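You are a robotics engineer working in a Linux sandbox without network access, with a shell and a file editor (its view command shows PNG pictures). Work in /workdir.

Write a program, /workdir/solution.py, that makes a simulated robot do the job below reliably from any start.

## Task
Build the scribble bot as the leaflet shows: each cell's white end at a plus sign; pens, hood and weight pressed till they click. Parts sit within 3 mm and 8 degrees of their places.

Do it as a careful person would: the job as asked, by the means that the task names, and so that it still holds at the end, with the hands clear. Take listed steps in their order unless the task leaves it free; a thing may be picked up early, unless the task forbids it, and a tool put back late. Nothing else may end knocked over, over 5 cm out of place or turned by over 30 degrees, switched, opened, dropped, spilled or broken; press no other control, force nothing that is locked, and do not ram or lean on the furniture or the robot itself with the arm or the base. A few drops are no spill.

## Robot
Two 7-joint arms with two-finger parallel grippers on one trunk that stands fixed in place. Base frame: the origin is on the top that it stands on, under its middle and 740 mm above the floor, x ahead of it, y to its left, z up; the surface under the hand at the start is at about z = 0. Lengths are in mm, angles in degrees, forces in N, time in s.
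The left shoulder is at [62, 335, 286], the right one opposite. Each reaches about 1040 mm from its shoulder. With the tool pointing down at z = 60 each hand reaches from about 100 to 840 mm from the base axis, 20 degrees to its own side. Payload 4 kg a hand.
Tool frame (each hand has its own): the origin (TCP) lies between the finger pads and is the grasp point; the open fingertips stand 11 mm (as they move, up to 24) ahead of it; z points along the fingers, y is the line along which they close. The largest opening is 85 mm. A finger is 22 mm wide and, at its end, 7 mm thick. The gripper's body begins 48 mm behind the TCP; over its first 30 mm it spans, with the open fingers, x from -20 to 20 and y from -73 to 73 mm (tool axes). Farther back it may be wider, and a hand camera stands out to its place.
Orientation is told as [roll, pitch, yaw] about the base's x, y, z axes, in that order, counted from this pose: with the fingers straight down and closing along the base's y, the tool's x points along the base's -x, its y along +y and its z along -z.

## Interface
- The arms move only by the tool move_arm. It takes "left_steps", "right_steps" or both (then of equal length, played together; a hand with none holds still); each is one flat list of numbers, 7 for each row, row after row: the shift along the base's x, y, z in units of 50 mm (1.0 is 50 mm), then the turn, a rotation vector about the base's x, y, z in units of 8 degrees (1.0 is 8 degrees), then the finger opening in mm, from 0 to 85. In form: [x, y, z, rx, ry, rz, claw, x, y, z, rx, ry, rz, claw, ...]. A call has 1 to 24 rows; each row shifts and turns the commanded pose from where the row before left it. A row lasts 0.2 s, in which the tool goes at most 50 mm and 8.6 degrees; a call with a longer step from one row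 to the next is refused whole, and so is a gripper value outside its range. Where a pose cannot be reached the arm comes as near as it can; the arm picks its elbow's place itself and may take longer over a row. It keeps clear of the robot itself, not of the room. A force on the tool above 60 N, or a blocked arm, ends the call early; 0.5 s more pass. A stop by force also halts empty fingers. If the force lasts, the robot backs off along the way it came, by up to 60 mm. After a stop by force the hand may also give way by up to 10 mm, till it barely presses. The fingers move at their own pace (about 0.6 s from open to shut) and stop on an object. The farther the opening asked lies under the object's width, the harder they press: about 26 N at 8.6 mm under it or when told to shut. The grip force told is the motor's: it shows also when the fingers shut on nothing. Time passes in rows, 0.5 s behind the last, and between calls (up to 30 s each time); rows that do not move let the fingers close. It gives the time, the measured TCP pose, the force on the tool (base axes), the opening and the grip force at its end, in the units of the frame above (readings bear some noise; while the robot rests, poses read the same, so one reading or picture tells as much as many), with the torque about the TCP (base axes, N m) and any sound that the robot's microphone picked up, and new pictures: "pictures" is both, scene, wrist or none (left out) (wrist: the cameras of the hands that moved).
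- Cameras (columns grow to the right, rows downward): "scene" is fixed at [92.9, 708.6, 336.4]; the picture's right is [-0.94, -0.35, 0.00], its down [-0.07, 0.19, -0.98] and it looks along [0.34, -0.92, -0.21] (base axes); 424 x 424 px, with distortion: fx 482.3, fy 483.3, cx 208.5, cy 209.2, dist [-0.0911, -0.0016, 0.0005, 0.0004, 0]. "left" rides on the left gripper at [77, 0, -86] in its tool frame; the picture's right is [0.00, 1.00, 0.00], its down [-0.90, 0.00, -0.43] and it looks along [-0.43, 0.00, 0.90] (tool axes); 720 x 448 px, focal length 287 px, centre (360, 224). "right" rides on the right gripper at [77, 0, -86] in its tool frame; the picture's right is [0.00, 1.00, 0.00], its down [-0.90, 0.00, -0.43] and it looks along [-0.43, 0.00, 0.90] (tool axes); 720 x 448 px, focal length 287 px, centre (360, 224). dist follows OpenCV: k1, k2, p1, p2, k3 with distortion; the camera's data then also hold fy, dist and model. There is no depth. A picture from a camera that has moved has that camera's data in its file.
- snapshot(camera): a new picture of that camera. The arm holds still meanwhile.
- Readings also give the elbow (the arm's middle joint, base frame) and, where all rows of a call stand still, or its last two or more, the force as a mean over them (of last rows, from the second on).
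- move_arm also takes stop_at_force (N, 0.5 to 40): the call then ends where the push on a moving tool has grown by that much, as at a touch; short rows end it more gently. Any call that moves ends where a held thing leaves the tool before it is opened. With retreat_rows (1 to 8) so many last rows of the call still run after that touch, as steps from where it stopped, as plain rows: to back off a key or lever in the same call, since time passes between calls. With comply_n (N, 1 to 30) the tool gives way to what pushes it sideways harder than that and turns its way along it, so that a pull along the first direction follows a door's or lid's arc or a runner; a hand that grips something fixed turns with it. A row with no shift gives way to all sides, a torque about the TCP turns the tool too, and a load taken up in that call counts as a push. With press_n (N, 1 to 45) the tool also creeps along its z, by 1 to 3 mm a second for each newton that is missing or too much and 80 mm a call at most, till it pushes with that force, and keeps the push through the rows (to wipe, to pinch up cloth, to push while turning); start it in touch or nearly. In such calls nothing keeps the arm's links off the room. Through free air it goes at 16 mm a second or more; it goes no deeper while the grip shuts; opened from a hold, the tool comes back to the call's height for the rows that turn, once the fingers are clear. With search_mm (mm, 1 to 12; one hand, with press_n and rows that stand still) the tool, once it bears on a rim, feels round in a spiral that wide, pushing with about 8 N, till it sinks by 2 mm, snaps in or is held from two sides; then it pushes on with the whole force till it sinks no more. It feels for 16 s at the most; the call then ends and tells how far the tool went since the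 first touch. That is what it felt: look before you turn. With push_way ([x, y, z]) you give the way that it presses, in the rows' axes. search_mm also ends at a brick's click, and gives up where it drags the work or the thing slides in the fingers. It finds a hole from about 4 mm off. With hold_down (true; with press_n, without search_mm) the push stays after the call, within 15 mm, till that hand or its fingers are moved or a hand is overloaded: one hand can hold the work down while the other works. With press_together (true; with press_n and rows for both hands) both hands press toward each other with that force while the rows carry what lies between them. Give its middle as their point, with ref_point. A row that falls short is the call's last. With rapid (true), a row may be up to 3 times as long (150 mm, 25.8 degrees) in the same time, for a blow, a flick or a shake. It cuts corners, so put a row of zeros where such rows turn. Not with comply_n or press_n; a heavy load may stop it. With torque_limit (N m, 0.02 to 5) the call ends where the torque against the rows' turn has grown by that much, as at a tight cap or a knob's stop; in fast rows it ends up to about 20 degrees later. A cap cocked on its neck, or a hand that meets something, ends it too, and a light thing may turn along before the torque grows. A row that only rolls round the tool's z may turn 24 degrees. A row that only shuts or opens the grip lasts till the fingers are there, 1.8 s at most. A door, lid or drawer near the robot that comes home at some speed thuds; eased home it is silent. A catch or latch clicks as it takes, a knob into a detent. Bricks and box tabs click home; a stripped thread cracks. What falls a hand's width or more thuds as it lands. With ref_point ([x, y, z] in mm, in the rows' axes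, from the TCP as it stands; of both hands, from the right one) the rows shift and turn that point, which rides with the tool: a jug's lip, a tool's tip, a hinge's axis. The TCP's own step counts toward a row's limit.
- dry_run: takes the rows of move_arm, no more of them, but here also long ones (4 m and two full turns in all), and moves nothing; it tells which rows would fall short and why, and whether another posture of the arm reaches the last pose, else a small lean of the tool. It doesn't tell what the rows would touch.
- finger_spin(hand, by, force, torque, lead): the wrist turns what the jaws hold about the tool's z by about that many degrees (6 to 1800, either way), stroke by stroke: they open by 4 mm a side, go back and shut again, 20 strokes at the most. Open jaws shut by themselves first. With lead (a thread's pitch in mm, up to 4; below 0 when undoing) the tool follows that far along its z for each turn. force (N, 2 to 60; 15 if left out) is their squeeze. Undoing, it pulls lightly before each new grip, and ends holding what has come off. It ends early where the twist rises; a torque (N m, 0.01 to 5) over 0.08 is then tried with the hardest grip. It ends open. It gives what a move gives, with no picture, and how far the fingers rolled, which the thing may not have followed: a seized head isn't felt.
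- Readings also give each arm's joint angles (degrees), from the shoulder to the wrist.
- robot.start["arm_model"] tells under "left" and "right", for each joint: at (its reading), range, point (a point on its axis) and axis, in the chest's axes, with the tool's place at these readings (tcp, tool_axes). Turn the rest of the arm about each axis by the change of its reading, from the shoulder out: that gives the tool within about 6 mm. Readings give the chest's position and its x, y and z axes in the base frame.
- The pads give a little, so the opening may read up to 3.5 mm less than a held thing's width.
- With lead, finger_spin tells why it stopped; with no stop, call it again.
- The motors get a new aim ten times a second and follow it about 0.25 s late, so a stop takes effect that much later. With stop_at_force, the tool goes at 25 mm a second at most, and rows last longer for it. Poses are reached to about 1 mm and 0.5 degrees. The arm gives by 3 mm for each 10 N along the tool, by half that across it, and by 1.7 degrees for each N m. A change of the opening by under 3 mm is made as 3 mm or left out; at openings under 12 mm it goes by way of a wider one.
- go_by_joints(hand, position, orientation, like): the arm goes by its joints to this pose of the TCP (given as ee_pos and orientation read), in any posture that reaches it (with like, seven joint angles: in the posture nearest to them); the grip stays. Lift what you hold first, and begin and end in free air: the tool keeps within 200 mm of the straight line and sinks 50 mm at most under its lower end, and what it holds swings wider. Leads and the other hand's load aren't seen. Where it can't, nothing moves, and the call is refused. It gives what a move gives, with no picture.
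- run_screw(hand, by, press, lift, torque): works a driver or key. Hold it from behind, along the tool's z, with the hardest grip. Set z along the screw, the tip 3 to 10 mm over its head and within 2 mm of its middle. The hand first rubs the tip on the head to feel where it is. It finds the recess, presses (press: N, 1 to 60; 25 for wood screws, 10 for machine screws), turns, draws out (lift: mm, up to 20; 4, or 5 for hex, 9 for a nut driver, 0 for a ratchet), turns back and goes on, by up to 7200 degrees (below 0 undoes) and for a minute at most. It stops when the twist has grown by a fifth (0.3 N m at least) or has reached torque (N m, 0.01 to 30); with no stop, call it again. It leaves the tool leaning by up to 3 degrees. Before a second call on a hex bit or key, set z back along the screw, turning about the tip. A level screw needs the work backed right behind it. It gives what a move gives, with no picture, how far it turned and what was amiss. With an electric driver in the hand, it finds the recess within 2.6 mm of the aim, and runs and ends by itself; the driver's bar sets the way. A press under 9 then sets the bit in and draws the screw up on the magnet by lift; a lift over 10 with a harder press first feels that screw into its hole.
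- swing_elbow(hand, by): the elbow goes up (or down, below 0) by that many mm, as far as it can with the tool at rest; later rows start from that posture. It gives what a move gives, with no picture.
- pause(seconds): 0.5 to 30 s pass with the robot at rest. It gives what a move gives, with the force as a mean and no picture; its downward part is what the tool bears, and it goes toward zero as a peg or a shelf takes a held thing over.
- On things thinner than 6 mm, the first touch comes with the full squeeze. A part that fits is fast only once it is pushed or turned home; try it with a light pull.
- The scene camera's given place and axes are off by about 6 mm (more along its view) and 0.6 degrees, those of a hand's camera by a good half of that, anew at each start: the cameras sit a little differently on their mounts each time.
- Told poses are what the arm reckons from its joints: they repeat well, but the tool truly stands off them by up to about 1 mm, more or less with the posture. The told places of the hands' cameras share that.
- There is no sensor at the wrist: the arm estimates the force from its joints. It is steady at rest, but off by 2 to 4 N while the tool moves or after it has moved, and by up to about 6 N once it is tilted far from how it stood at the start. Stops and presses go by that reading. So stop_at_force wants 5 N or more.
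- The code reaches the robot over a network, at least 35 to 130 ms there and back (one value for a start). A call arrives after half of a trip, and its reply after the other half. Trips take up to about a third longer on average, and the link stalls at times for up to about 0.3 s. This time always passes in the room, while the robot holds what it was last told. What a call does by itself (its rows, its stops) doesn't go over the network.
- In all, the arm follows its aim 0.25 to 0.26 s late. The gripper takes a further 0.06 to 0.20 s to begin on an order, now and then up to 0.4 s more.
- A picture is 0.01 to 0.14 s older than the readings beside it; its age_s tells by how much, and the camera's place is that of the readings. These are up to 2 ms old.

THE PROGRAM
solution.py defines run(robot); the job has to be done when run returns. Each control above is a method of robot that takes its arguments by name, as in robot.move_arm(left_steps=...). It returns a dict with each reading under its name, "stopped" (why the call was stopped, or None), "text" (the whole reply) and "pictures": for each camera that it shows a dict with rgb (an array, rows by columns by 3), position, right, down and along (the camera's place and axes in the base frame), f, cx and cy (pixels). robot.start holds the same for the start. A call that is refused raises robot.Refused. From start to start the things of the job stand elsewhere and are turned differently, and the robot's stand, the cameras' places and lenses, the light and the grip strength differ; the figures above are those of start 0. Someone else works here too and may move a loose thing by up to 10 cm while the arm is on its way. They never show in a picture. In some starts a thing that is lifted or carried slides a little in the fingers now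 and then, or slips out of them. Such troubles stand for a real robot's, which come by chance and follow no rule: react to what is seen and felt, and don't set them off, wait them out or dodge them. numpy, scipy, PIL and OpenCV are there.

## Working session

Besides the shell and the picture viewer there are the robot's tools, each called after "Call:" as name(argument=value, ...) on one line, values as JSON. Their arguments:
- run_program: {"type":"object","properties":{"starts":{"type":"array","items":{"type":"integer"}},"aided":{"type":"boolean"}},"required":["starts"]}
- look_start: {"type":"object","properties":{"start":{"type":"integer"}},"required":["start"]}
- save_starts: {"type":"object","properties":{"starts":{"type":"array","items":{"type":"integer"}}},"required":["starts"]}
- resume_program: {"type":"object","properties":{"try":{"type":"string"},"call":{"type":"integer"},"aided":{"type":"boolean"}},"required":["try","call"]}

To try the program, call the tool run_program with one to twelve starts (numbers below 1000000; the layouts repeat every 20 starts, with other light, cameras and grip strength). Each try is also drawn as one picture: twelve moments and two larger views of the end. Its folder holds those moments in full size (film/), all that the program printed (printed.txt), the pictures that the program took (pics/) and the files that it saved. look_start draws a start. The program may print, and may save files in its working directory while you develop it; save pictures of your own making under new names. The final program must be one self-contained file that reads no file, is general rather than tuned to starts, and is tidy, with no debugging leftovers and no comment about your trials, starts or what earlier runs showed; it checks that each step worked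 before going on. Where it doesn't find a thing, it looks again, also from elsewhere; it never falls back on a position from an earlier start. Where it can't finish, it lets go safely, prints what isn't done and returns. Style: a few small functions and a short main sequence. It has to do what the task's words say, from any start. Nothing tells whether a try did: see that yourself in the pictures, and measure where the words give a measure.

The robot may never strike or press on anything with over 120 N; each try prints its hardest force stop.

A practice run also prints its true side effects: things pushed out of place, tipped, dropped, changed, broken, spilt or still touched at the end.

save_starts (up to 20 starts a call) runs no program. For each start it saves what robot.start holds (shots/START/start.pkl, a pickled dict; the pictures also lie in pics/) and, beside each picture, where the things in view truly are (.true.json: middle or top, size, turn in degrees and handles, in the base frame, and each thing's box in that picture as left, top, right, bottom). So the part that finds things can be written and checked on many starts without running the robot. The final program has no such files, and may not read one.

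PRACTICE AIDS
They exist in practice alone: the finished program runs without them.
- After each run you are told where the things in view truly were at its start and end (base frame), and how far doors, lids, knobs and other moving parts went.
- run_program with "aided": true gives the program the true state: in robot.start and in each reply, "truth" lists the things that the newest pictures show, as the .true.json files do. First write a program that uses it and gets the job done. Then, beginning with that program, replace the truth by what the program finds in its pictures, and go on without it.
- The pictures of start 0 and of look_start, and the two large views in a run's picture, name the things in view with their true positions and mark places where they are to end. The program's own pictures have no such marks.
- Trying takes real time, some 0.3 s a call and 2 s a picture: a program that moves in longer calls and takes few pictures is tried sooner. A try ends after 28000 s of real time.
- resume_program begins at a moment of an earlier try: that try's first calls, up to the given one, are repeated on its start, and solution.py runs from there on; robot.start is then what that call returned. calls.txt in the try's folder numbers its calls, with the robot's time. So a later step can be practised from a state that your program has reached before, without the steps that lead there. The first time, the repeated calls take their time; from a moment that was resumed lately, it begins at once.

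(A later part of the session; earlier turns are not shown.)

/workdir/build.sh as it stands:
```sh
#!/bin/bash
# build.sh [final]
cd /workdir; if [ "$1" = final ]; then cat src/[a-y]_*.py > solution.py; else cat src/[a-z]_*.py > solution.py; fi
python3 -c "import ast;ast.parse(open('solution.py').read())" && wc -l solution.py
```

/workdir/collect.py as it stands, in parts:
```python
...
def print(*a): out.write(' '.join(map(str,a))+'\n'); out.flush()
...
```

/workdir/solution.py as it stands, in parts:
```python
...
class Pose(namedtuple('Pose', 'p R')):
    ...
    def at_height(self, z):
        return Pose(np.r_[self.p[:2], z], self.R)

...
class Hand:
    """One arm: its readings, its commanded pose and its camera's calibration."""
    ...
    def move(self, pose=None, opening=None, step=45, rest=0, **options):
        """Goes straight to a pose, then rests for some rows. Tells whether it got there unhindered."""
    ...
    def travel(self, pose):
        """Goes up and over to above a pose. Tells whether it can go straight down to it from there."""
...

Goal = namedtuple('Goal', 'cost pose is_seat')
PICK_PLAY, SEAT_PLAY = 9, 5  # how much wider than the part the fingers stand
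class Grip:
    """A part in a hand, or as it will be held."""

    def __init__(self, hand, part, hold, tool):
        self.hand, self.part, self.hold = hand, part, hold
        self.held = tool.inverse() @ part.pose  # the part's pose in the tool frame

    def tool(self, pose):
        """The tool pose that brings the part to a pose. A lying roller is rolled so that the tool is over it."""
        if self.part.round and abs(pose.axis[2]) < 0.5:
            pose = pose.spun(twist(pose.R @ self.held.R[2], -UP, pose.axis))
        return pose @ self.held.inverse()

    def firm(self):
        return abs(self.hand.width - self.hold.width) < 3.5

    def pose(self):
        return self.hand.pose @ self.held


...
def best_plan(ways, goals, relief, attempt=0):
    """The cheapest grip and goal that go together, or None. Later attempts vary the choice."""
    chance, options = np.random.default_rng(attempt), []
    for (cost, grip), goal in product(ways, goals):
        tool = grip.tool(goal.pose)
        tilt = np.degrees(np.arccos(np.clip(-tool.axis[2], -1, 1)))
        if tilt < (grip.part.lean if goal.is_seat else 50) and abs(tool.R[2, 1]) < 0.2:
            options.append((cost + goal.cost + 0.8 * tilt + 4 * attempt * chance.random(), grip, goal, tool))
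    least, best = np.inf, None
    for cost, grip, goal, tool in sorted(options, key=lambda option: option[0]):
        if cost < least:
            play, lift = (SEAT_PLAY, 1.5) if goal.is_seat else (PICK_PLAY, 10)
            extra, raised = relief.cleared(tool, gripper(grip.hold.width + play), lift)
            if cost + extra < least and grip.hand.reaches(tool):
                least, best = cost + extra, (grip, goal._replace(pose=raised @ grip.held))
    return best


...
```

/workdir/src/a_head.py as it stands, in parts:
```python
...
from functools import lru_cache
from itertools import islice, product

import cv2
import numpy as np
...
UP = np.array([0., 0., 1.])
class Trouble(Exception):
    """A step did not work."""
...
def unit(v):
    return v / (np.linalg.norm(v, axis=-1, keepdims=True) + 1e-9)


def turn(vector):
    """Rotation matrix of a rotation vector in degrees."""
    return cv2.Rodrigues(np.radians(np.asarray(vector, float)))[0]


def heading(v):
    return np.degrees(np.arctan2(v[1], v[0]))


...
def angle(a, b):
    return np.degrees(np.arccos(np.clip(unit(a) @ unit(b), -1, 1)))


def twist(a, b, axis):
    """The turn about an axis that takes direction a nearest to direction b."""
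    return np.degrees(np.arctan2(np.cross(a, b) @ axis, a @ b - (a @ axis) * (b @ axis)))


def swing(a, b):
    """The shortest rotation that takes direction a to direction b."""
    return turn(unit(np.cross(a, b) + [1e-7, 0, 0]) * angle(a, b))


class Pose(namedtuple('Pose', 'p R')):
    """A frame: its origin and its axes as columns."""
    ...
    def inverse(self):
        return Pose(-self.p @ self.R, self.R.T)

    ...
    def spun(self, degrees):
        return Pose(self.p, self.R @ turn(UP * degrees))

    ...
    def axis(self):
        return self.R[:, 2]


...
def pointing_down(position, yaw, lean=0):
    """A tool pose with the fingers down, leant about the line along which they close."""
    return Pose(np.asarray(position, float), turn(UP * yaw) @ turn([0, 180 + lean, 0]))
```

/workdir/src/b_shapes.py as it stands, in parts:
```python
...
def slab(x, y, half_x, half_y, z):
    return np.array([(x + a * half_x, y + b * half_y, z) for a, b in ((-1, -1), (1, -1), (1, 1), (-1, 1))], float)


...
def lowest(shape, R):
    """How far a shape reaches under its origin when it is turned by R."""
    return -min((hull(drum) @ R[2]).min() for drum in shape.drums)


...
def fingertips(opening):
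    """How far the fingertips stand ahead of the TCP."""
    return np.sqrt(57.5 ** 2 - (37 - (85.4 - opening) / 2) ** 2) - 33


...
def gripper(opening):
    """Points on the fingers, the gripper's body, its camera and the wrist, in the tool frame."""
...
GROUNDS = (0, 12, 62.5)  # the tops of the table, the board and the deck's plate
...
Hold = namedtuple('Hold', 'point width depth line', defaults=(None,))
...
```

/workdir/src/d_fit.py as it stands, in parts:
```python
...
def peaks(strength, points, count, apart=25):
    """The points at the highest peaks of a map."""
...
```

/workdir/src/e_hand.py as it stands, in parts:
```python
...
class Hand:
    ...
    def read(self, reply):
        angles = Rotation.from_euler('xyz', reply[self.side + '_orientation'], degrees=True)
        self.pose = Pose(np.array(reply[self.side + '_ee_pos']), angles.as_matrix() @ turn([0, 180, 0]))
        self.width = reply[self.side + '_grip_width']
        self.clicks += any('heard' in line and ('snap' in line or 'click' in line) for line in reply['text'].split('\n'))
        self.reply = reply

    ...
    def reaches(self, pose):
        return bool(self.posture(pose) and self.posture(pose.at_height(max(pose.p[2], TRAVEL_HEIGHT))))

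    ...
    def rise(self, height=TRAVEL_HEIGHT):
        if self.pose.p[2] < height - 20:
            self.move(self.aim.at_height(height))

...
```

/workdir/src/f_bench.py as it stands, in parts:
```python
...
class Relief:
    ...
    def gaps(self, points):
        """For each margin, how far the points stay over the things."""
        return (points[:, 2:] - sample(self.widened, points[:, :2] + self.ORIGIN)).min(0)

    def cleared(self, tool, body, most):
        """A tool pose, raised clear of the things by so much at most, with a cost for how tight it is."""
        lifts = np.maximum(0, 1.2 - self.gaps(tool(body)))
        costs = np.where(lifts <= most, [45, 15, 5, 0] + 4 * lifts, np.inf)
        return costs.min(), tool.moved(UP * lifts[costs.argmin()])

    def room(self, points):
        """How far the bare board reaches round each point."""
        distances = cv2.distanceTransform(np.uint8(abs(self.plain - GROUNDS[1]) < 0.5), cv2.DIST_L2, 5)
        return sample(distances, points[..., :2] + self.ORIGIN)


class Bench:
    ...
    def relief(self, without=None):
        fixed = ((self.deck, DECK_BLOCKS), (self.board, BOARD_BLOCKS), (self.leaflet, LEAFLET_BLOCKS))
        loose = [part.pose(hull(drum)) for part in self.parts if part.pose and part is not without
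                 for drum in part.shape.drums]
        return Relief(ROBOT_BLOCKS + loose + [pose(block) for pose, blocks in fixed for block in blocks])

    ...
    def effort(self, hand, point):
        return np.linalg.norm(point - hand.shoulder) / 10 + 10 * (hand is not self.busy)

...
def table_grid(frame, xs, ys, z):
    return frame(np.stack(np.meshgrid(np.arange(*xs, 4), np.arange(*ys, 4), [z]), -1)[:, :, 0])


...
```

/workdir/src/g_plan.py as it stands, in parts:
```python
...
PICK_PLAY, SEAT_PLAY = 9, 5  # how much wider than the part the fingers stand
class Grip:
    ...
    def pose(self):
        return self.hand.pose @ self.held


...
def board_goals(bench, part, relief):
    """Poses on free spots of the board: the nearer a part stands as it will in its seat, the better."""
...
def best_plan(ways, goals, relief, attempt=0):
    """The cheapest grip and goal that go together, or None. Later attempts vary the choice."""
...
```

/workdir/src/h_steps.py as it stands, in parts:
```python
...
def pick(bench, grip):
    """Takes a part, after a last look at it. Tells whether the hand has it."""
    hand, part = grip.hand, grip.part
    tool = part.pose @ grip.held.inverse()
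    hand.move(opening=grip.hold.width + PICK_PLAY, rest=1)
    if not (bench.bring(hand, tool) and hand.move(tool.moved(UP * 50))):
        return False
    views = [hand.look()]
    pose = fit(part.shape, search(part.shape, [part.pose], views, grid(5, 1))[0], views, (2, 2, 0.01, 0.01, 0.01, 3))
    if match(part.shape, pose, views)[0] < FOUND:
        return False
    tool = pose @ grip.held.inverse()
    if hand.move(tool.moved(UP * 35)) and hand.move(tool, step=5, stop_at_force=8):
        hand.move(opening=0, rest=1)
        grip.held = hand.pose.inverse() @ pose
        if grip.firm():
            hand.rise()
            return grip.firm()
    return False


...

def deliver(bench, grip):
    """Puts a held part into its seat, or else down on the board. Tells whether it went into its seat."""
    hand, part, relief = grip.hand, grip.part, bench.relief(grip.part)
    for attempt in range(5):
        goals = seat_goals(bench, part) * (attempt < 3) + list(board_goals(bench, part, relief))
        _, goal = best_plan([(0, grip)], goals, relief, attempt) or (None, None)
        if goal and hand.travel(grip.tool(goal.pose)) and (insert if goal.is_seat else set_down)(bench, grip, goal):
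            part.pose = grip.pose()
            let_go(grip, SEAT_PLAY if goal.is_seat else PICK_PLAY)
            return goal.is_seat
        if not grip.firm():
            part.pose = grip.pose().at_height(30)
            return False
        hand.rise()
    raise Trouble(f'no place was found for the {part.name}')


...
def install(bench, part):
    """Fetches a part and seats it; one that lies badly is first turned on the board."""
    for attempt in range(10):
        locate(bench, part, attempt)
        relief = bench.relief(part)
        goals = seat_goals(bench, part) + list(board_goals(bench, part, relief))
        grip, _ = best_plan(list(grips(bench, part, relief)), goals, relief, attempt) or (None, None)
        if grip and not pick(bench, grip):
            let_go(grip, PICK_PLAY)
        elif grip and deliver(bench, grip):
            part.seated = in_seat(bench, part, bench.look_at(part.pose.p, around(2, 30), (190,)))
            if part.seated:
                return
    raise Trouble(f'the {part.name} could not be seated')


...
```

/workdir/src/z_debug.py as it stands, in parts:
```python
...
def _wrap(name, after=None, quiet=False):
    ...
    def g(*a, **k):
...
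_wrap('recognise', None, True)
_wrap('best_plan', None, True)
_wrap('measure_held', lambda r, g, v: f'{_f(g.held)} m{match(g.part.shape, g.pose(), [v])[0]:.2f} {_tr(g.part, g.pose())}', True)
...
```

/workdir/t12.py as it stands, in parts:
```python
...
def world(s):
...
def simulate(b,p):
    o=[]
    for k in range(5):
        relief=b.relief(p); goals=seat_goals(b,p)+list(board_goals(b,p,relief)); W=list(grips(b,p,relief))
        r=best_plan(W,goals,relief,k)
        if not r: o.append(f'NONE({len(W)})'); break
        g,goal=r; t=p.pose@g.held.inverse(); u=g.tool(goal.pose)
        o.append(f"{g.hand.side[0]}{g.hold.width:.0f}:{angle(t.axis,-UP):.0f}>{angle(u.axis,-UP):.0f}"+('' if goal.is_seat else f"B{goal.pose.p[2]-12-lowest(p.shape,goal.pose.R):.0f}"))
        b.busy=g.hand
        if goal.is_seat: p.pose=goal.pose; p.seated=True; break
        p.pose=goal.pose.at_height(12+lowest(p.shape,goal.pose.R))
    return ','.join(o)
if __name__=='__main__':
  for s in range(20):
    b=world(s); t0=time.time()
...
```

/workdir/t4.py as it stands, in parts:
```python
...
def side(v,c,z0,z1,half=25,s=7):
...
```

View /workdir/v/a.png

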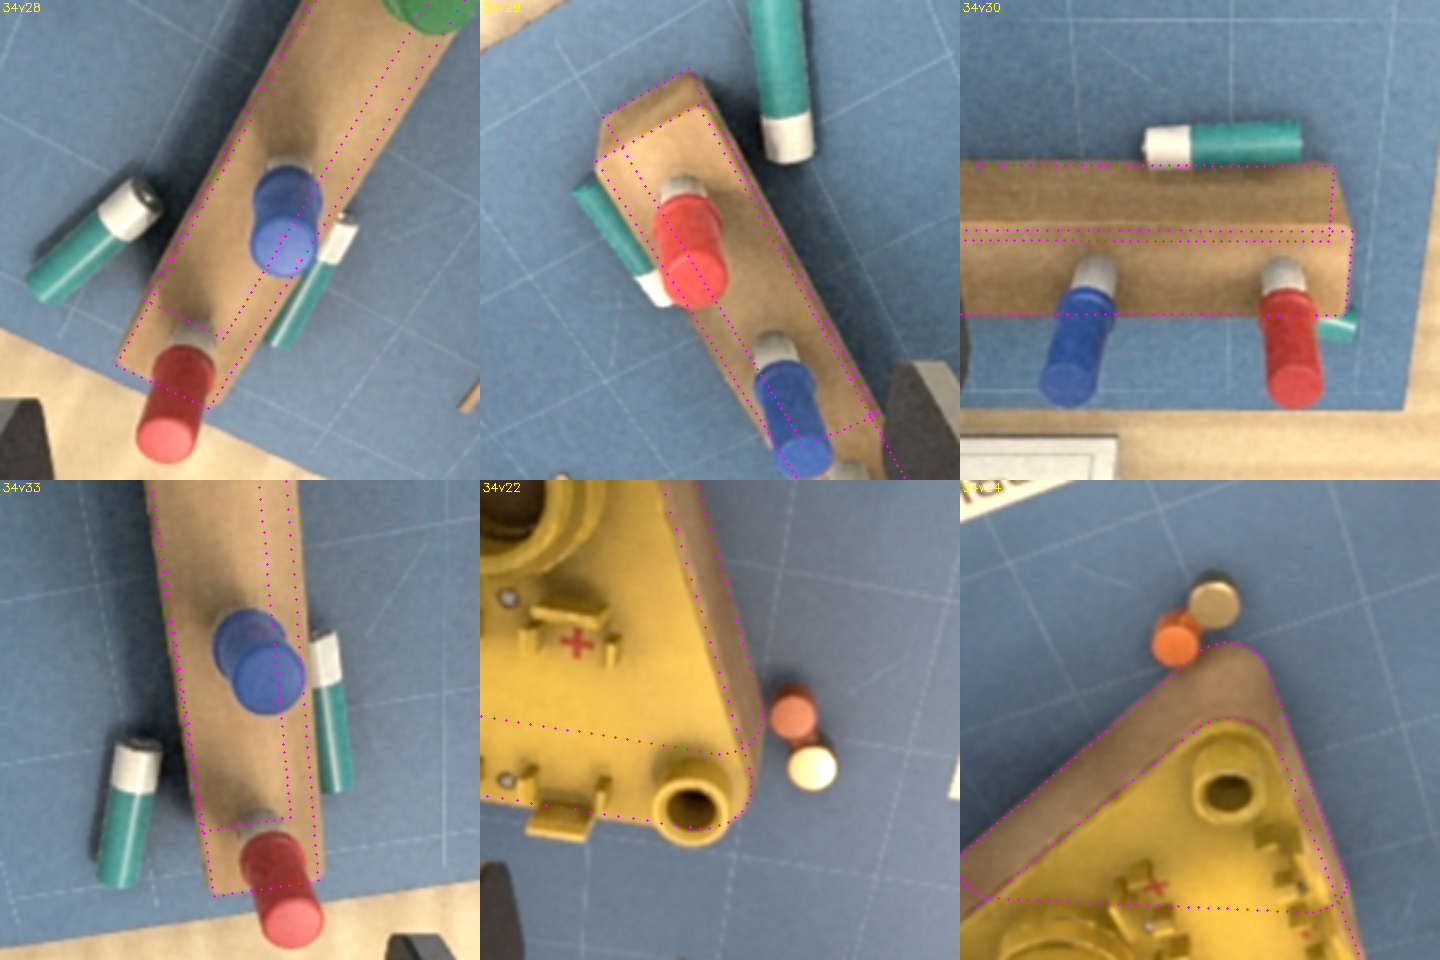

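```bash
cd /workdir && cat > ed.py <<'E'
def sub(f,a,b):
    f='/workdir/src/'+[x for x in __import__('os').listdir('/workdir/src') if x.startswith(f)][0]
    s=open(f).read(); assert s.count(a)==1,(f,a,s.count(a)); open(f,'w').write(s.replace(a,b))
E
python3 - <<'E'
from ed import sub
sub('b','slab(55, 210, 17, 75, 56)','slab(55, 210, 16, 76, 54)')
sub('g','''                tool = Pose(part.pose(hold.point) + R @ [6 * R[2, 0], 0, hold.depth - fingertips(hold.width)], R)
                cost, tool = relief.cleared(tool, body, 0.6 * hold.depth)
                cost += 0.4 * abs(lean) + 30 * part.holds.index(hold)
''','''                cost, tool = min((sidestep(part, hold, R, aside, relief) for aside in (0, -3, 3, -5, 5, -7, 7)),
                                 key=lambda option: option[0])
                cost += 0.4 * abs(lean) + 30 * part.holds.index(hold)
''')
sub('g','''        body, along = gripper(hold.width + PICK_PLAY), part.pose.R @ (hold.line or UP)
''','''        along = part.pose.R @ (hold.line or UP)
''')
sub('g','''def grips(bench''','''def sidestep(part, hold, R, aside, relief):
    """The cost and tool pose of a grip whose pads sit so far beside the hold's point."""
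    tool = Pose(part.pose(hold.point) + R @ [aside, 0, hold.depth - fingertips(hold.width)], R)
    cost, tool = relief.cleared(tool, gripper(hold.width + PICK_PLAY), 0.6 * hold.depth)
    return cost + 0.6 * aside ** 2, tool


def grips(bench''')
sub('g','0.8 * tilt','(0.8 + goal.is_seat) * tilt')
E
cat > t14.py <<'E'
from t12 import *
for s,name in ((7,'hood'),(11,'motor'),(17,'weight'),(3,'hood')):
    b=world(s); p=[p for p in b.parts if p.name==name][0]; relief=b.relief(p); G=list(board_goals(b,p,relief)); print(s,name,b.board.p)
    spots={tuple(g.pose.p[:2]) for g in G}
    for sp in spots:
        o=''
        for hd in range(0,360,30):
            R=turn(UP*(hd+90))@turn([90,0,0]); p.pose=Pose(np.r_[sp,12+lowest(p.shape,R)],R)
            r=best_plan([w for w in grips(b,p,relief) if w[1].held.R[2,2]<-.6],[g for g in G if g.pose.axis[2]>.9],relief)
            o+=f' {heading(R[:,2]):4.0f}'+(r[0].hand.side[0] if r else '-')
        print('  ',sp-b.board.p[:2],relief.room(np.r_[sp,0]).round(),o)
E
python3 t14.py; python3 t12.py
```

```text
7 hood [330.  50.   0.]
   [ -58. -180.] 93.0    -0r   30r   60l   90r  120r  150-  180l -150- -120-  -90-  -60r  -30r
   [ -78. -112.] 73.0    -0r   30-   60-   90-  120r  150-  180- -150l -120l  -90-  -60r  -30r
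   [  18. -248.] 73.0    -0r   30l   60r   90r  120r  150r  180l -150l -120-  -90r  -60r  -30r
11 motor [330.   0.   0.]
   [  18. -248.] 73.0    -0r   30r   60r   90r  120r  150-  180l -150- -120-  -90r  -60r  -30r
   [ -58. -148.] 89.0    -0r   30r   60-   90-  120-  150-  180l -150- -120-  -90-  -60r  -30r
   [ -50. -220.] 100.0    -0r   30l   60l   90r  120r  150l  180l -150- -120-  -90-  -60r  -30r
17 weight [280. -50.   0.]
   [  78. -248.] 72.0    -0-   30-   60l   90r  120r  150l  180- -150- -120-  -90r  -60r  -30-
   [-82. -84.] 69.0    -0-   30-   60-   90-  120-  150-  180l -150l -120-  -90-  -60-  -30-
   [ -14. -236.] 82.0    -0r   30l   60l   90-  120r  150l  180- -150- -120-  -90r  -60r  -30r
3 hood [330. 100.   0.]
   [ -58. -148.] 89.0    -0r   30r   60-   90-  120r  150-  180- -150l -120l  -90-  -60r  -30r
   [-82. -80.] 67.0    -0-   30-   60-   90-  120r  150r  180- -150- -120l  -90l  -60r  -30l
   [  78. -248.] 72.0    -0-   30-   60l   90r  120r  150r  180l -150l -120-  -90r  -60r  -30r
0 c[l50:0>0B-0,l14:0>0] c[r14:0>0] m[r28:0>0] h[r41:0>0] g[l14:0>0] b[l14:0>0] r[l14:0>0] w[l14:0>0] 4.6s
1 c[r14:0>0] c[r14:0>0] m[l28:0>0] h[r41:0>0] g[l14:0>0] b[l14:0>0] r[l14:0>0] w[l14:0>0] 4.4s
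2 c[r14:0>0] c[l50:0>0B-0,l14:0>0] m[r28:0>0] h[r41:0>0] g[l14:0>0] b[l14:0>0] r[l14:0>0] w[l14:0>0] 4.5s
3 c[r50:0>0B-0,r14:0>0] c[r14:15>15B-0,r14:0>0] m[r28:0>0] h[r41:0>0] g[l14:0>0] b[l14:0>0] r[l14:0>0] w[l14:0>0] 4.7s
4 c[r14:0>0] c[r14:0>0] m[r28:0>0] h[l41:0>0] g[l14:0>0] b[l14:0>0] r[l14:0>0] w[l32:0>0] 4.4s
5 c[r14:0>0] c[r14:0>0] m[l28:0>0] h[r41:0>0] g[l14:0>0] b[l14:0>0] r[l14:0>0] w[l14:0>0] 4.2s
6 c[r14:0>0] c[r14:15>15B-0,l14:0>0] m[r28:0>0] h[r41:0>0] g[l14:0>0] b[l14:0>0] r[l14:0>0] w[l14:0>0] 4.2s
7 c[r14:0>0] c[r14:15>15B-0,l14:0>0] m[r28:0>0] h[l41:0>0B-0,l41:0>0B-0,l41:0>0B-0,l41:0>0B-0,l41:45>45B0] g[l14:0>0] b[l14:0>0] r[l14:0>0] w[l14:0>0] 5.2s
8 c[r14:0>0] c[r14:0>0] m[r28:0>0] h[r41:15>15] g[l14:0>0] b[l14:0>0] r[l14:0>0] w[l14:0>0] 4.2s
9 c[r14:0>0] c[r14:0>0] m[r28:0>0] h[r41:45>45B-0,l41:0>0] g[l14:0>0] b[l14:0>0] r[l14:0>0] w[l14:0>0] 4.8s
10 c[r14:0>0] c[l50:0>0B-0,l14:0>0] m[r28:0>0] h[r41:15>15] g[l14:0>0] b[l14:0>0] r[l14:0>0] w[l32:45>46B9,l14:0>0] 5.2s
11 c[r14:0>0] c[r14:0>0] m[r28:15>15B0,r28:15>15B0,r28:15>15B-0,l28:45>45B-0,l28:0>0] h[l41:0>0] g[l14:0>0] b[l14:0>0] r[l14:0>0] w[r14:0>0] 5.8s
12 c[r14:0>0] c[r14:0>0] m[r28:0>0] h[r41:0>0] g[l14:0>0] b[l14:0>0] r[l14:0>0] w[l14:0>0] 4.6s
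13 c[r14:0>0] c[l14:0>0] m[l28:0>0] h[l41:0>0] g[l14:0>0] b[l14:0>0] r[l14:0>0] w[r14:0>0] 4.4s
14 c[NONE(4)] c[l50:15>0B-0,l14:0>0] m[l28:0>0] h[l41:0>0] g[l14:0>0] b[l14:0>0] r[l14:0>0] w[NONE(0)] 4.4s
15 c[l14:0>0] c[l50:30>0B-0,l14:0>0] m[l28:0>0] h[r41:0>0] g[r14:0>0] b[l14:0>0] r[l14:0>0] w[r32:15>15] 4.7s
16 c[l50:30>0B-0,l14:0>0] c[l50:30>0B-0,l14:0>0] m[r28:0>0] h[r41:15>8] g[l14:0>0] b[l14:0>0] r[l14:0>0] w[l32:0>0] 4.3s
17 c[r14:0>0] c[r14:0>0] m[r28:0>0] h[l41:0>0] g[l14:0>0] b[l14:0>0] r[l14:0>0] w[r32:15>14B-0,r32:15>15B0,l32:45>45B8,l14:0>0] 6.0s
18 c[r14:0>0] c[r14:0>0] m[r28:0>0] h[r41:0>0] g[l14:0>0] b[l14:0>0] r[l14:0>0] w[l14:0>0] 4.6s
19 c[r50:0>0B-0,r14:0>0] c[r14:0>0] m[r28:0>0] h[l41:0>0] g[l14:0>0] b[l14:0>0] r[l14:0>0] w[l14:0>0] 4.9s
```

```bash
cd /workdir && cat > src/g_plan.py <<'E'
# ---------------------------------------------------------------- planning grips

Goal = namedtuple('Goal', 'cost pose is_seat')
PICK_PLAY, SEAT_PLAY = 9, 5  # how much wider than the part the fingers stand


class Grip:
    """A part in a hand, or as it will be held."""

    def __init__(self, hand, part, hold, held):
        self.hand, self.part, self.hold = hand, part, hold
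        self.held = held  # the part's pose in the tool frame

    def tool(self, pose):
        """The tool pose that brings the part to a pose. A lying roller is rolled so that the tool is over it."""
        if self.part.round and abs(pose.axis[2]) < 0.5:
            pose = pose.spun(twist(pose.R @ self.held.R[2], -UP, pose.axis))
        return pose @ self.held.inverse()

    def firm(self):
        return abs(self.hand.width - self.hold.width) < 3.5

    def pose(self):
        return self.hand.pose @ self.held


def tool_at(point, hold, R, relief):
    """The cost and the tool pose of a hold. In a tight place the pads sit off its point."""
    best = np.inf, None
    for aside in (0, -3, 3, -5, 5, -7, 7):
        if aside ** 2 / 2 < best[0]:
            tool = Pose(point + R @ [aside, 0, hold.depth - fingertips(hold.width)], R)
            cost, tool = relief.cleared(tool, gripper(hold.width + PICK_PLAY), 0.6 * hold.depth)
            best = min(best, (cost + aside ** 2 / 2, tool), key=itemgetter(0))
    return best


def grips(bench, part, pose, relief, leans=range(-45, 46, 15)):
    """The ways to take a part at a pose, each with its cost."""
    for hold in part.holds:
        along = pose.R @ (hold.line or UP)
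        for yaw, lean in product(heading(along) * (abs(along[2]) < 0.9) + np.arange(0, 360, 15), leans):
            R = pointing_down(UP, yaw, lean).R
            line = along * (along @ R[:, 1]) if hold.line else R[:, 1] - along * (along @ R[:, 1])
            if angle(line, R[:, 1]) < 8:
                cost, tool = tool_at(pose(hold.point), hold, swing(R[:, 1], line) @ R, relief)
                cost += 0.4 * abs(lean) + 30 * part.holds.index(hold)
                yield from ((cost + bench.effort(hand, tool.p) / 2, Grip(hand, part, hold, tool.inverse() @ pose))
                            for hand in bench.hands if tool and hand.reaches(tool))


def seat_goals(bench, part):
    seat = bench.deck @ part.seat
    return [Goal(0, seat.spun(spin), True) for spin in (range(0, 360, 15) if part.round and seat.axis[2] > 0.5 else [0])]


def board_goals(bench, part, relief):
    """Poses on free spots of the board. They cost what it takes to go on from there to the seat."""
    points = table_grid(bench.board, (-90, 90), (-280, 280), GROUNDS[1])
    room = relief.room(points)
    for place, tilt, yaw in product(peaks(room * (room > 30), points, 3, 70), part.rests, range(0, 360, 30)):
        R = turn(UP * yaw) @ turn([tilt, 0, 0])
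        pose = Pose(place + UP * lowest(part.shape, R), R)
        if yaw == 0 or tilt or not part.round:
            onward = min((cost + 3 * angle(grip.tool(part.seat).axis, -UP)
                          for cost, grip in grips(bench, part, pose, relief, (-45, 0, 45))), default=np.inf)
        yield Goal(onward - relief.room(place) / 4, pose, False)


def best_plan(ways, goals, relief, attempt):
    """The cheapest grip and goal that go together, or None. Later attempts vary the choice."""
    chance, options = np.random.default_rng(attempt), []
    for (cost, grip), goal in product(ways, goals):
        tool = grip.tool(goal.pose)
        tilt = angle(tool.axis, -UP)
        if tilt < (grip.part.lean if goal.is_seat else 50) and abs(tool.R[2, 1]) < 0.2:
            cost += goal.cost + (2 if goal.is_seat else 0.5) * tilt + 4 * attempt * chance.random()
            options.append((cost, grip, goal, tool))
    least, best = np.inf, None
    for cost, grip, goal, tool in sorted(options, key=itemgetter(0)):
        if cost < least:
            play, lift = (SEAT_PLAY, 1.5) if goal.is_seat else (PICK_PLAY, 12)
            extra, raised = relief.cleared(tool, gripper(grip.hold.width + play), lift)
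            if cost + extra < least and grip.hand.reaches(tool):
                least, best = cost + extra, (grip, goal._replace(pose=raised @ grip.held))
    return best


def plan(bench, part, attempt, grip=None, to_seat=True):
    """A grip, unless the part is held already, and a goal: its seat if that can be, else a spot on the board."""
    relief = bench.relief(part)
    ways = [(0, grip)] if grip else list(grips(bench, part, part.pose, relief))
    return (to_seat and best_plan(ways, seat_goals(bench, part), relief, attempt)
            or best_plan(ways, board_goals(bench, part, relief), relief, attempt) or (grip, None))


E
python3 - <<'E'
from ed import sub
sub('a',"from itertools import islice, product\n","from itertools import islice, product\nfrom operator import itemgetter\n")
sub('h','''def deliver(bench, grip):
    """Puts a held part into its seat, or else down on the board. Tells whether it went into its seat."""
    hand, part, relief = grip.hand, grip.part, bench.relief(grip.part)
    for attempt in range(5):
        goals = seat_goals(bench, part) * (attempt < 3) + list(board_goals(bench, part, relief))
        _, goal = best_plan([(0, grip)], goals, relief, attempt) or (None, None)
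''','''def deliver(bench, grip, goal):
    """Puts a held part into its seat, or else down on the board. Tells whether it went into its seat."""
    hand, part = grip.hand, grip.part
    for attempt in range(1, 6):
''')
sub('h','''        hand.rise()
    raise Trouble(f'no place''','''        hand.rise()
        _, goal = plan(bench, part, attempt, grip, to_seat=attempt < 3)
    raise Trouble(f'no place''')
sub('h','''        relief = bench.relief(part)
        goals = seat_goals(bench, part) + list(board_goals(bench, part, relief))
        grip, _ = best_plan(list(grips(bench, part, relief)), goals, relief, attempt) or (None, None)
''','''        grip, goal = plan(bench, part, attempt)
''')
sub('h','deliver(bench, grip):','deliver(bench, grip, goal):')
sub('z',"_wrap('best_plan'","_wrap('plan'")
s=open('t12.py').read()
s=s.replace('''        relief=b.relief(p); goals=seat_goals(b,p)+list(board_goals(b,p,relief)); W=list(grips(b,p,relief))
        r=best_plan(W,goals,relief,k)
        if not r: o.append(f'NONE({len(W)})'); break
        g,goal=r;''','''        g,goal=plan(b,p,k)
        if not g: o.append(f'NONE({len(list(grips(b,p,p.pose,b.relief(p))))})'); break
        pass;''').replace('for s in range(20):','for s in map(int,sys.argv[1:] or range(20)):')
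open('t12.py','w').write(s)
E
python3 t12.py; cat > t14.py <<'E'
from t12 import *
b=world(14)
for p in b.parts:
    if p.name=='cell':
        for c,g in grips(b,p,p.pose,b.relief(p)): t=p.pose@g.held.inverse(); print(p.pose.p,c,g.hand.side,g.hold.width,t.p,t.axis)
    if p.name!='weight' and p.name!='cell': pass
for p in b.parts[:-1]: p.pose=b.deck@p.seat
p=b.parts[-1]; r=b.relief(p); hold=p.holds[1]; print(p.pose.p,b.deck.p)
for yaw in (119+90,119-90):
  for lean in range(-45,46,15):
    R=pointing_down(UP,yaw,lean).R; o=[]
    for aside in (-7,-5,-3,0,3,5,7):
        tool=Pose(p.pose(hold.point)+R@[aside,0,hold.depth-fingertips(hold.width)],R); o.append(r.gaps(tool(gripper(41)))[0])
    print(yaw,lean,np.round(o,1),[h.reaches(tool) for h in b.hands])
E
python3 t14.py
```

```text
0 c[l50:0>0B-0,r14:0>0] c[r14:0>0] m[r28:0>0] h[r41:0>0] g[l14:0>0] b[l14:0>0] r[l14:0>0] w[l14:0>0] 2.0s
1 c[r14:0>0] c[r14:0>0] m[l28:0>0] h[r41:0>0] g[l14:0>0] b[l14:0>0] r[l14:0>0] w[l14:0>0] 1.3s
2 c[r14:0>0] c[l50:0>0B-0,l14:0>0] m[r28:0>0] h[r41:0>0] g[l14:0>0] b[l14:0>0] r[l14:0>0] w[l14:0>0] 2.0s
3 c[r50:0>0B-0,r14:0>0] c[r14:15>15B-0,r14:0>0] m[r28:0>0] h[r41:0>0] g[l14:0>0] b[l14:0>0] r[l14:0>0] w[l14:0>0] 2.6s
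4 c[r14:0>0] c[r14:0>0] m[r28:0>0] h[l41:0>0] g[l14:0>0] b[l14:0>0] r[l14:0>0] w[l32:0>0] 1.3s
5 c[r14:0>0] c[r14:0>0] m[l28:0>0] h[r41:0>0] g[l14:0>0] b[l14:0>0] r[l14:0>0] w[l14:0>0] 1.3s
6 c[r14:0>0] c[r14:15>15B-0,l14:0>0] m[r28:0>0] h[r41:0>0] g[l14:0>0] b[l14:0>0] r[l14:0>0] w[l14:0>0] 1.9s
7 c[r14:0>0] c[r14:15>15B-0,r14:0>0] m[r28:0>0] h[l41:0>0B-0,r41:45>45B0,l41:0>0] g[l14:0>0] b[l14:0>0] r[l14:0>0] w[l14:0>0] 3.4s
8 c[r14:0>0] c[r14:0>0] m[r28:0>0] h[r41:15>15] g[l14:0>0] b[l14:0>0] r[l14:0>0] w[l14:0>0] 1.2s
9 c[r14:0>0] c[r14:0>0] m[r28:0>0] h[r41:45>45B-0,l41:0>0] g[l14:0>0] b[l14:0>0] r[l14:0>0] w[l14:0>0] 1.9s
10 c[r14:0>0] c[l50:0>0B-0,l14:0>0] m[r28:0>0] h[r41:15>15] g[l14:0>0] b[l14:0>0] r[l14:0>0] w[l32:45>46B9,l14:0>0] 3.1s
11 c[r14:0>0] c[r14:0>0] m[r28:15>15B0,r28:45>45B-0,r28:0>0] h[r41:0>0] g[l14:0>0] b[l14:0>0] r[l14:0>0] w[r14:0>0] 2.4s
12 c[r14:0>0B-0,r14:0>0] c[r14:0>0] m[r28:0>0] h[r41:0>0] g[l14:0>0] b[l14:0>0] r[l14:0>0] w[l14:0>0] 1.9s
13 c[r14:0>0] c[l14:0>0] m[l28:0>0] h[l41:0>0] g[l14:0>0] b[l14:0>0] r[l14:0>0] w[r14:0>0] 1.2s
14 c[NONE(4)] c[l50:15>0B-0,l14:0>0] m[l28:0>0] h[l41:0>0] g[l14:0>0] b[l14:0>0] r[l14:0>0] w[NONE(0)] 3.6s
15 c[l14:0>0] c[l50:30>0B-0,r14:0>0] m[l28:0>0] h[r41:0>0] g[r14:0>0] b[l14:0>0] r[l14:0>0] w[r32:15>15] 1.8s
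16 c[l50:30>0B-0,l14:0>0] c[r14:15>15B-0,l14:0>0] m[r28:0>0] h[r41:15>8] g[l14:0>0] b[l14:0>0] r[l14:0>0] w[l32:0>0] 2.3s
17 c[r14:0>0] c[r14:0>0] m[r28:0>0] h[l41:0>0] g[l14:0>0] b[l14:0>0] r[l14:0>0] w[r32:15>14B-0,r32:15>15B0,r32:15>15B0,r32:15>15B0,l32:0>0B0] 8.0s
18 c[r14:0>0] c[r14:0>0] m[r28:0>0] h[r41:0>0] g[l14:0>0] b[l14:0>0] r[l14:0>0] w[l14:0>0] 1.3s
19 c[r50:0>0B-0,r14:0>0] c[r14:0>0] m[r28:0>0] h[l41:0>0] g[l14:0>0] b[l14:0>0] r[l14:0>0] w[l14:0>0] 1.9s
[309. 197.  19.] 148.11649785395178 right 49.5 [297.93 196.22  34.84] [ 0.26  0.02 -0.97]
[309. 197.  19.] 136.29878449983698 right 49.5 [302.02 196.51  35.75] [ 0.  0. -1.]
[309. 197.  19.] 136.29878449983698 right 49.5 [302.02 196.51  35.75] [ 0.  0. -1.]
[309. 197.  19.] 148.11649785395176 right 49.5 [297.93 196.22  34.84] [ 0.26  0.02 -0.97]
[373. 220.  19.] 107.65234105679865 left 49.5 [383.49 216.39  34.84] [-0.24  0.08 -0.97]
[205.  -2.  18.] [280. -50.   0.]
209 -45 [-50.3 -53.3 -52.  -64.1 -68.6 -80.9 -80.5] [True, True]
209 -30 [-49.5 -48.9 -59.8 -56.8 -67.6 -64.1 -69. ] [True, True]
209 -15 [-28.5 -28.2 -44.1 -50.7 -51.5 -53.5 -67.6] [True, True]
209 0 [ -3.   -3.  -48.  -48.  -48.  -48.8 -59.7] [True, True]
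209 15 [ -2.   -1.5 -45.8 -45.  -45.7 -46.5 -55.2] [True, False]
209 30 [-275.5 -274.5 -273.5 -272.  -270.5 -265.1 -264.1] [True, False]
209 45 [-380.6 -379.2 -371.6 -369.5 -345.3 -343.8 -342.4] [True, False]
29 -45 [-342.4 -343.8 -345.3 -369.5 -371.6 -379.2 -380.6] [True, False]
29 -30 [-264.1 -265.1 -270.5 -272.  -273.5 -274.5 -275.5] [True, False]
29 -15 [-55.2 -46.5 -45.7 -45.  -45.8  -1.5  -2. ] [True, False]
29 0 [-59.7 -48.8 -48.  -48.  -48.   -3.   -3. ] [True, True]
29 15 [-67.6 -53.5 -51.5 -50.7 -44.1 -28.2 -28.5] [True, True]
29 30 [-69.  -64.1 -67.6 -56.8 -59.8 -48.9 -49.5] [True, True]
29 45 [-80.5 -80.9 -68.6 -64.1 -52.  -53.3 -50.3] [True, True]
```

```bash
cd /workdir && cat > probe.py <<'E'
def run(robot):
    out=open('out.txt','w'); H=Hand(robot,'left'); Rr=Hand(robot,'right')
    Rr.travel(pointing_down([430,-500,380],-150))
    P=np.array([385,215,102.])  # red pen, start 0
    for opening in (41,23):
      H.move(opening=opening,rest=1); half=opening/2; tip=fingertips(opening)
      for sx in (1,-1):
        # tool x along base +-y; the pen lies on the tool's +x (sx=1) or -x side
        yaw=90 if sx==1 else -90
        R=pointing_down(UP,yaw).R
        if not H.travel(Pose(P+[0,20,60],R)): print('no travel',yaw); continue
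        for ex in ((12,14.5,17,20.5) if sx==1 else (14.5,)):
            row=[]
            for y in (0,half+8,half+20,half+32,half+44):
                base=P-R@[sx*(ex+6.5),y,0]
                H.move(Pose(base+UP*(tip+8),R)); H.move(Pose(base+UP*(tip+8),R))
                ok=H.move(Pose(base+UP*(tip-46),R),step=5,stop_at_force=5)
                row.append(f"y{y:.0f}:{'free' if ok else round(102+tip-H.pose.p[2],1)}")
                H.move(H.aim.at_height(102+tip+8))
            print(opening,sx,ex,row)
E
cat src/[a-e]_*.py probe.py > solution.py
cat > t14.py <<'E'
from t12 import *
b=world(14); p=b.parts[0]; r=b.relief(p); W=list(grips(b,p,p.pose,r)); G=list(board_goals(b,p,r))
print([(g.pose.p[:2],round(g.cost)) for g in G if g.cost<1e9][::6],len(G))
g=W[1][1]
for goal in G[::3]:
    t=g.tool(goal.pose); print(t.p,t.axis,r.cleared(t,gripper(58.5),12)[0],g.hand.reaches(t))
b=world(17); p=b.parts[-1]
for q in b.parts[:-1]: q.pose=b.deck@q.seat
g,goal=plan(b,p,0); p.pose=goal.pose; print(goal); r=b.relief(p); W=[w for w in grips(b,p,p.pose,r) if w[1].held.R[2,2]<-.6]; G=[g for g in board_goals(b,p,r) if g.pose.axis[2]>.9]
for c,g in W:
    print(c,g.hand.side,g.held.p)
    for goal in G:
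        t=g.tool(goal.pose); print('   ',goal.pose.p[:2],round(goal.cost),t.axis,r.cleared(t,gripper(41),12)[0],g.hand.reaches(t)) if g.hand.reaches(t) else 0
E
python3 t14.py
```

```text
[(array([ 254., -286.]), 19), (array([ 254., -286.]), 19), (array([ 358., -298.]), 178), (array([ 358., -298.]), 178), (array([ 198., -130.]), 15), (array([ 198., -130.]), 15)] 36
[ 247.   -286.     35.65] [-0.  0. -1.] 0.0 False
[ 254.   -293.     35.65] [-0. -0. -1.] 0.0 False
[ 261.   -286.     35.65] [ 0. -0. -1.] 0.0 False
[ 254.   -279.     35.65] [ 0.  0. -1.] 0.0 False
[ 351.   -298.     35.65] [-0.  0. -1.] 0.0 False
[ 358.   -305.     35.65] [-0. -0. -1.] 0.0 False
[ 365.   -298.     35.65] [ 0. -0. -1.] 0.0 False
[ 358.   -291.     35.65] [ 0.  0. -1.] 0.0 False
[ 191.   -130.     35.65] [-0.  0. -1.] 0.0 False
[ 198.   -137.     35.65] [-0. -0. -1.] 0.0 False
[ 205.   -130.     35.65] [ 0. -0. -1.] 0.0 False
[ 198.   -123.     35.65] [ 0.  0. -1.] 5.0 False
Goal(cost=np.float64(191.13404242608087), pose=Pose(p=array([ 230.  , -270.  ,   19.37]), R=array([[ 0.,  0.,  1.],
       [ 1.,  0., -0.],
       [ 0.,  1.,  0.]])), is_seat=False)
81.05381136941554 right [ 4.38  0.3  20.45]
    [ 222. -198.] 13 [ 0.61 -0.35 -0.71] inf True
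```

Call:
run_program(starts=[0], aided=true)

```text
start 0: the program ran to its end; ended at 318 s after 215 calls; force stops 0; side effects: none; picture: runs/011_start0/film.png
truly, at the start (base frame, mm): round cell middle [300.0, 177.0, 19.0], turned 159.0 degrees; round cell middle [261.0, 22.0, 19.0], turned -129.0 degrees; shaker motor middle [405.0, -245.0, 41.0], turned -164.0 degrees; red felt pen middle [385.0, 215.0, 57.0], turned -90.0 degrees; blue felt pen middle [385.0, 160.0, 57.0], turned -90.0 degrees; green felt pen middle [385.0, 105.0, 57.0], turned -90.0 degrees; motor hood middle [380.0, -348.0, 29.0], turned 31.0 degrees; wobble weight middle [255.0, -282.0, 18.0], turned 150.0 degrees; bot deck middle [330.0, -57.0, 71.0], turned -90.0 degrees; bot leaflet middle [595.0, -71.0, 133.0], turned -90.0 degrees; blue club t-shirt middle [620.0, -462.0, 37.0], its own corners (two of the hem, then the upper outer ends) [[633.0, -529.0, 2.0], [602.0, -485.0, 2.0], [611.0, -352.0, 1.0], [684.0, -476.0, 5.0]], the middle of its top edge [627.0, -425.0, 56.0], 17% lying open; blue project board middle [330.0, -50.0, 31.0], turned -90.0 degrees
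truly, at the end (base frame, mm): round cell middle [300.0, 177.0, 19.0], turned 159.0 degrees; round cell middle [261.0, 22.0, 19.0], turned -129.0 degrees; shaker motor middle [405.0, -245.0, 41.0], turned -164.0 degrees; red felt pen middle [384.0, 215.0, 57.0], turned -89.0 degrees; blue felt pen middle [385.0, 160.0, 57.0], turned -90.0 degrees; green felt pen middle [385.0, 105.0, 57.0], turned -90.0 degrees; motor hood middle [380.0, -348.0, 29.0], turned 31.0 degrees; wobble weight middle [255.0, -282.0, 18.0], turned 150.0 degrees; bot deck middle [330.0, -57.0, 71.0], turned -90.0 degrees; blue project board middle [330.0, -50.0, 31.0], turned -90.0 degrees; green club t-shirt middle [619.0, 360.0, 35.0], its own corners (two of the hem, then the upper outer ends) [[538.0, 365.0, 2.0], [614.0, 383.0, 1.0], [635.0, 262.0, 1.0], [558.0, 433.0, 3.0]], the middle of its top edge [710.0, 308.0, 2.0], 17% lying open; blue club t-shirt middle [620.0, -462.0, 37.0], its own corners (two of the hem, then the upper outer ends) [[633.0, -529.0, 2.0], [602.0, -485.0, 2.0], [611.0, -352.0, 1.0], [684.0, -476.0, 5.0]], the middle of its top edge [627.0, -425.0, 56.0], 17% lying open; bot leaflet middle [595.0, -71.0, 133.0], turned -90.0 degrees
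41 1 12 ['y0:free', 'y28:27.5', 'y40:free', 'y52:free', 'y64:free']
41 1 14.5 ['y0:free', 'y28:free', 'y40:free', 'y52:free', 'y64:free']
41 1 17 ['y0:free', 'y28:free', 'y40:free', 'y52:free', 'y64:free']
41 1 20.5 ['y0:free', 'y28:free', 'y40:free', 'y52:free', 'y64:free']
41 -1 14.5 ['y0:free', 'y28:free', 'y40:free', 'y52:free', 'y64:free']
23 1 12 ['y0:free', 'y20:free', 'y32:free', 'y44:free', 'y56:free']
23 1 14.5 ['y0:free', 'y20:free', 'y32:free', 'y44:free', 'y56:free']
23 1 17 ['y0:free', 'y20:free', 'y32:free', 'y44:free', 'y56:free']
23 1 20.5 ['y0:free', 'y20:free', 'y32:free', 'y44:free', 'y56:free']
23 -1 14.5 ['y0:free', 'y20:free', 'y32:free', 'y44:free', 'y56:free']
```

```bash
cd /workdir && python3 - <<'E'
from ed import sub
sub('b',"(22, 11, half + 13), (38, 11, half + 13), (45, 14, half + 30),","(26, 13.5, half + 13), (38, 13.5, half + 13), (45, 14, half + 30),")
sub('b',"Hold((0.3, 0, 0), 32, 4.5, (1, 0, 0))]","*(Hold((0.3, 0, 0), 31.5, 4.5, (1, y, 0)) for y in (0, 0.35, -0.35))]")
sub('g',"pose.R @ (hold.line or UP)","pose.R @ unit(np.array(hold.line or UP))")
sub('g',"points, 3, 70)","points, 8, 55)")
sub('g',"""    return (to_seat and best_plan(ways, seat_goals(bench, part), relief, attempt)
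""","""    direct = [way for way in ways if to_seat and way[1].hold is part.holds[0]]
    return (best_plan(direct, seat_goals(bench, part), relief, attempt)
""")
E
python3 t12.py; ./build.sh
```

```text
0 c[l50:0>0B-0,r14:0>0] c[r14:0>0] m[r28:0>0] h[r41:0>0] g[l14:0>0] b[l14:0>0] r[l14:0>0] w[l14:0>0] 3.3s
1 c[r14:0>0] c[r14:0>0] m[l28:0>0] h[r41:0>0] g[l14:0>0] b[l14:0>0] r[l14:0>0] w[l14:0>0] 1.5s
2 c[r14:0>0] c[l50:15>0B-0,r14:0>0] m[r28:0>0] h[r41:0>0] g[l14:0>0] b[l14:0>0] r[l14:0>0] w[l14:0>0] 3.1s
3 c[r50:0>0B-0,r14:0>0] c[r14:15>15B-0,r14:0>0] m[r28:0>0] h[r41:0>0] g[l14:0>0] b[l14:0>0] r[l14:0>0] w[l14:0>0] 5.0s
4 c[r14:0>0] c[r14:0>0] m[r28:0>0] h[l41:0>0] g[l14:0>0] b[l14:0>0] r[l14:0>0] w[l32:0>0B0,l14:0>0] 8.1s
5 c[r14:0>0] c[r14:0>0] m[l28:0>0] h[r41:0>0] g[l14:0>0] b[l14:0>0] r[l14:0>0] w[l14:0>0] 1.4s
6 c[r14:0>0] c[r14:15>15B-0,r14:0>0] m[r28:0>0] h[r41:0>0] g[l14:0>0] b[l14:0>0] r[l14:0>0] w[l14:0>0] 3.0s
7 c[r14:0>0] c[r14:15>15B-0,r14:0>0] m[r28:0>0] h[l41:0>0B-0,r41:45>45B0,r41:0>0] g[l14:0>0] b[l14:0>0] r[l14:0>0] w[l14:0>0] 6.8s
8 c[r14:0>0] c[r14:0>0] m[r28:0>0] h[r41:15>15] g[l14:0>0] b[l14:0>0] r[l14:0>0] w[l14:0>0] 1.3s
9 c[r14:0>0] c[r14:0>0] m[r28:0>0] h[r41:45>45B-0,r41:0>0] g[l14:0>0] b[l14:0>0] r[l14:0>0] w[l14:0>0] 3.1s
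10 c[r14:0>0] c[l50:0>0B-0,r14:0>0] m[r28:0>0] h[r41:15>15] g[l14:0>0] b[l14:0>0] r[l14:0>0] w[l32:45>46B9,l14:0>0] 9.1s
11 c[r14:0>0] c[r14:0>0] m[r28:15>15B0,r28:45>45B0,r28:0>0] h[r41:0>0] g[l14:0>0] b[l14:0>0] r[l14:0>0] w[r14:0>0] 4.9s
12 c[r14:0>0B-0,r14:0>0] c[r14:0>0] m[r28:0>0] h[r41:0>0] g[l14:0>0] b[l14:0>0] r[l14:0>0] w[l14:0>0] 3.2s
13 c[r14:0>0] c[l14:0>0] m[l28:0>0] h[l41:0>0] g[l14:0>0] b[l14:0>0] r[l14:0>0] w[r14:0>0] 1.4s
14 c[r50:15>0B-0,r14:0>0] c[l50:15>0B-0,l14:0>0] m[l28:0>0] h[l41:0>0] g[l14:0>0] b[l14:0>0] r[l14:0>0] w[l32:0>0B-0,l14:0>0] 10.5s
15 c[l14:0>0] c[l50:30>0B-0,l14:0>0] m[l28:0>0] h[r41:0>0] g[r14:0>0] b[l14:0>0] r[l14:0>0] w[r14:30>30B0,r14:0>0] 9.0s
16 c[l50:30>0B-0,r14:0>0] c[r14:15>15B-0,r14:0>0] m[r28:0>0] h[r41:15>8] g[l14:0>0] b[l14:0>0] r[l14:0>0] w[l14:0>0] 4.7s
17 c[r14:0>0] c[r14:0>0] m[r28:0>0] h[l41:0>0] g[l14:0>0] b[l14:0>0] r[l14:0>0] w[r32:0>1B0,r32:45>45B8,r14:0>0] 14.1s
18 c[r14:0>0] c[r14:0>0] m[r28:0>0] h[r41:0>0] g[l14:0>0] b[l14:0>0] r[l14:0>0] w[l14:0>0] 1.6s
19 c[r50:0>0B-0,r14:0>0] c[r14:0>0] m[r28:0>0] h[l41:0>0] g[l14:0>0] b[l14:0>0] r[l14:0>0] w[l14:0>0] 3.4s
1097 solution.py
```

Call:
run_program(starts=[1], aided=true)

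```text
start 1: the program ran to its end; ended at 388 s after 283 calls; force stops 0; side effects: none; picture: runs/012_start1/film.png
truly, at the start (base frame, mm): round cell middle [304.0, 255.0, 20.0], turned 168.0 degrees; round cell middle [263.0, 121.0, 19.0], turned 175.0 degrees; shaker motor middle [320.0, 151.0, 41.0], turned -25.0 degrees; red felt pen middle [385.0, 265.0, 57.0], turned -90.0 degrees; blue felt pen middle [385.0, 210.0, 57.0], turned -90.0 degrees; green felt pen middle [385.0, 155.0, 57.0], turned -90.0 degrees; motor hood middle [415.0, -298.0, 29.0], turned -144.0 degrees; wobble weight middle [216.0, -24.0, 18.0], turned -2.0 degrees; bot deck middle [330.0, -7.0, 71.0], turned -90.0 degrees; blue project board middle [330.0, 0.0, 31.0], turned -90.0 degrees; bot leaflet middle [595.0, -7.0, 133.0], turned -89.0 degrees; green club t-shirt middle [619.0, 410.0, 35.0], its own corners (two of the hem, then the upper outer ends) [[538.0, 415.0, 2.0], [614.0, 433.0, 1.0], [635.0, 312.0, 1.0], [558.0, 483.0, 3.0]], the middle of its top edge [711.0, 358.0, 2.0], 17% lying open
truly, at the end (base frame, mm): round cell middle [304.0, 255.0, 20.0], turned 168.0 degrees; round cell middle [263.0, 121.0, 19.0], turned 175.0 degrees; shaker motor middle [320.0, 151.0, 41.0], turned -25.0 degrees; red felt pen middle [385.0, 265.0, 57.0], turned -90.0 degrees; blue felt pen middle [385.0, 210.0, 57.0], turned -90.0 degrees; green felt pen middle [385.0, 155.0, 57.0], turned -90.0 degrees; motor hood middle [415.0, -298.0, 29.0], turned -144.0 degrees; wobble weight middle [216.0, -24.0, 18.0], turned -2.0 degrees; green club t-shirt middle [619.0, 410.0, 35.0], its own corners (two of the hem, then the upper outer ends) [[538.0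, 415.0, 2.0], [614.0, 433.0, 1.0], [635.0, 312.0, 1.0], [558.0, 483.0, 3.0]], the middle of its top edge [711.0, 358.0, 2.0], 17% lying open; blue club t-shirt middle [620.0, -412.0, 37.0], its own corners (two of the hem, then the upper outer ends) [[632.0, -480.0, 2.0], [602.0, -435.0, 2.0], [610.0, -302.0, 1.0], [683.0, -426.0, 5.0]], the middle of its top edge [627.0, -375.0, 56.0], 17% lying open; bot leaflet middle [595.0, -7.0, 133.0], turned -89.0 degrees
Stopped: the cell is not to be found. Not done: cell, cell, motor, hood, green pen, blue pen, red pen, weight
t=388 cpu=19 views=48 []
```

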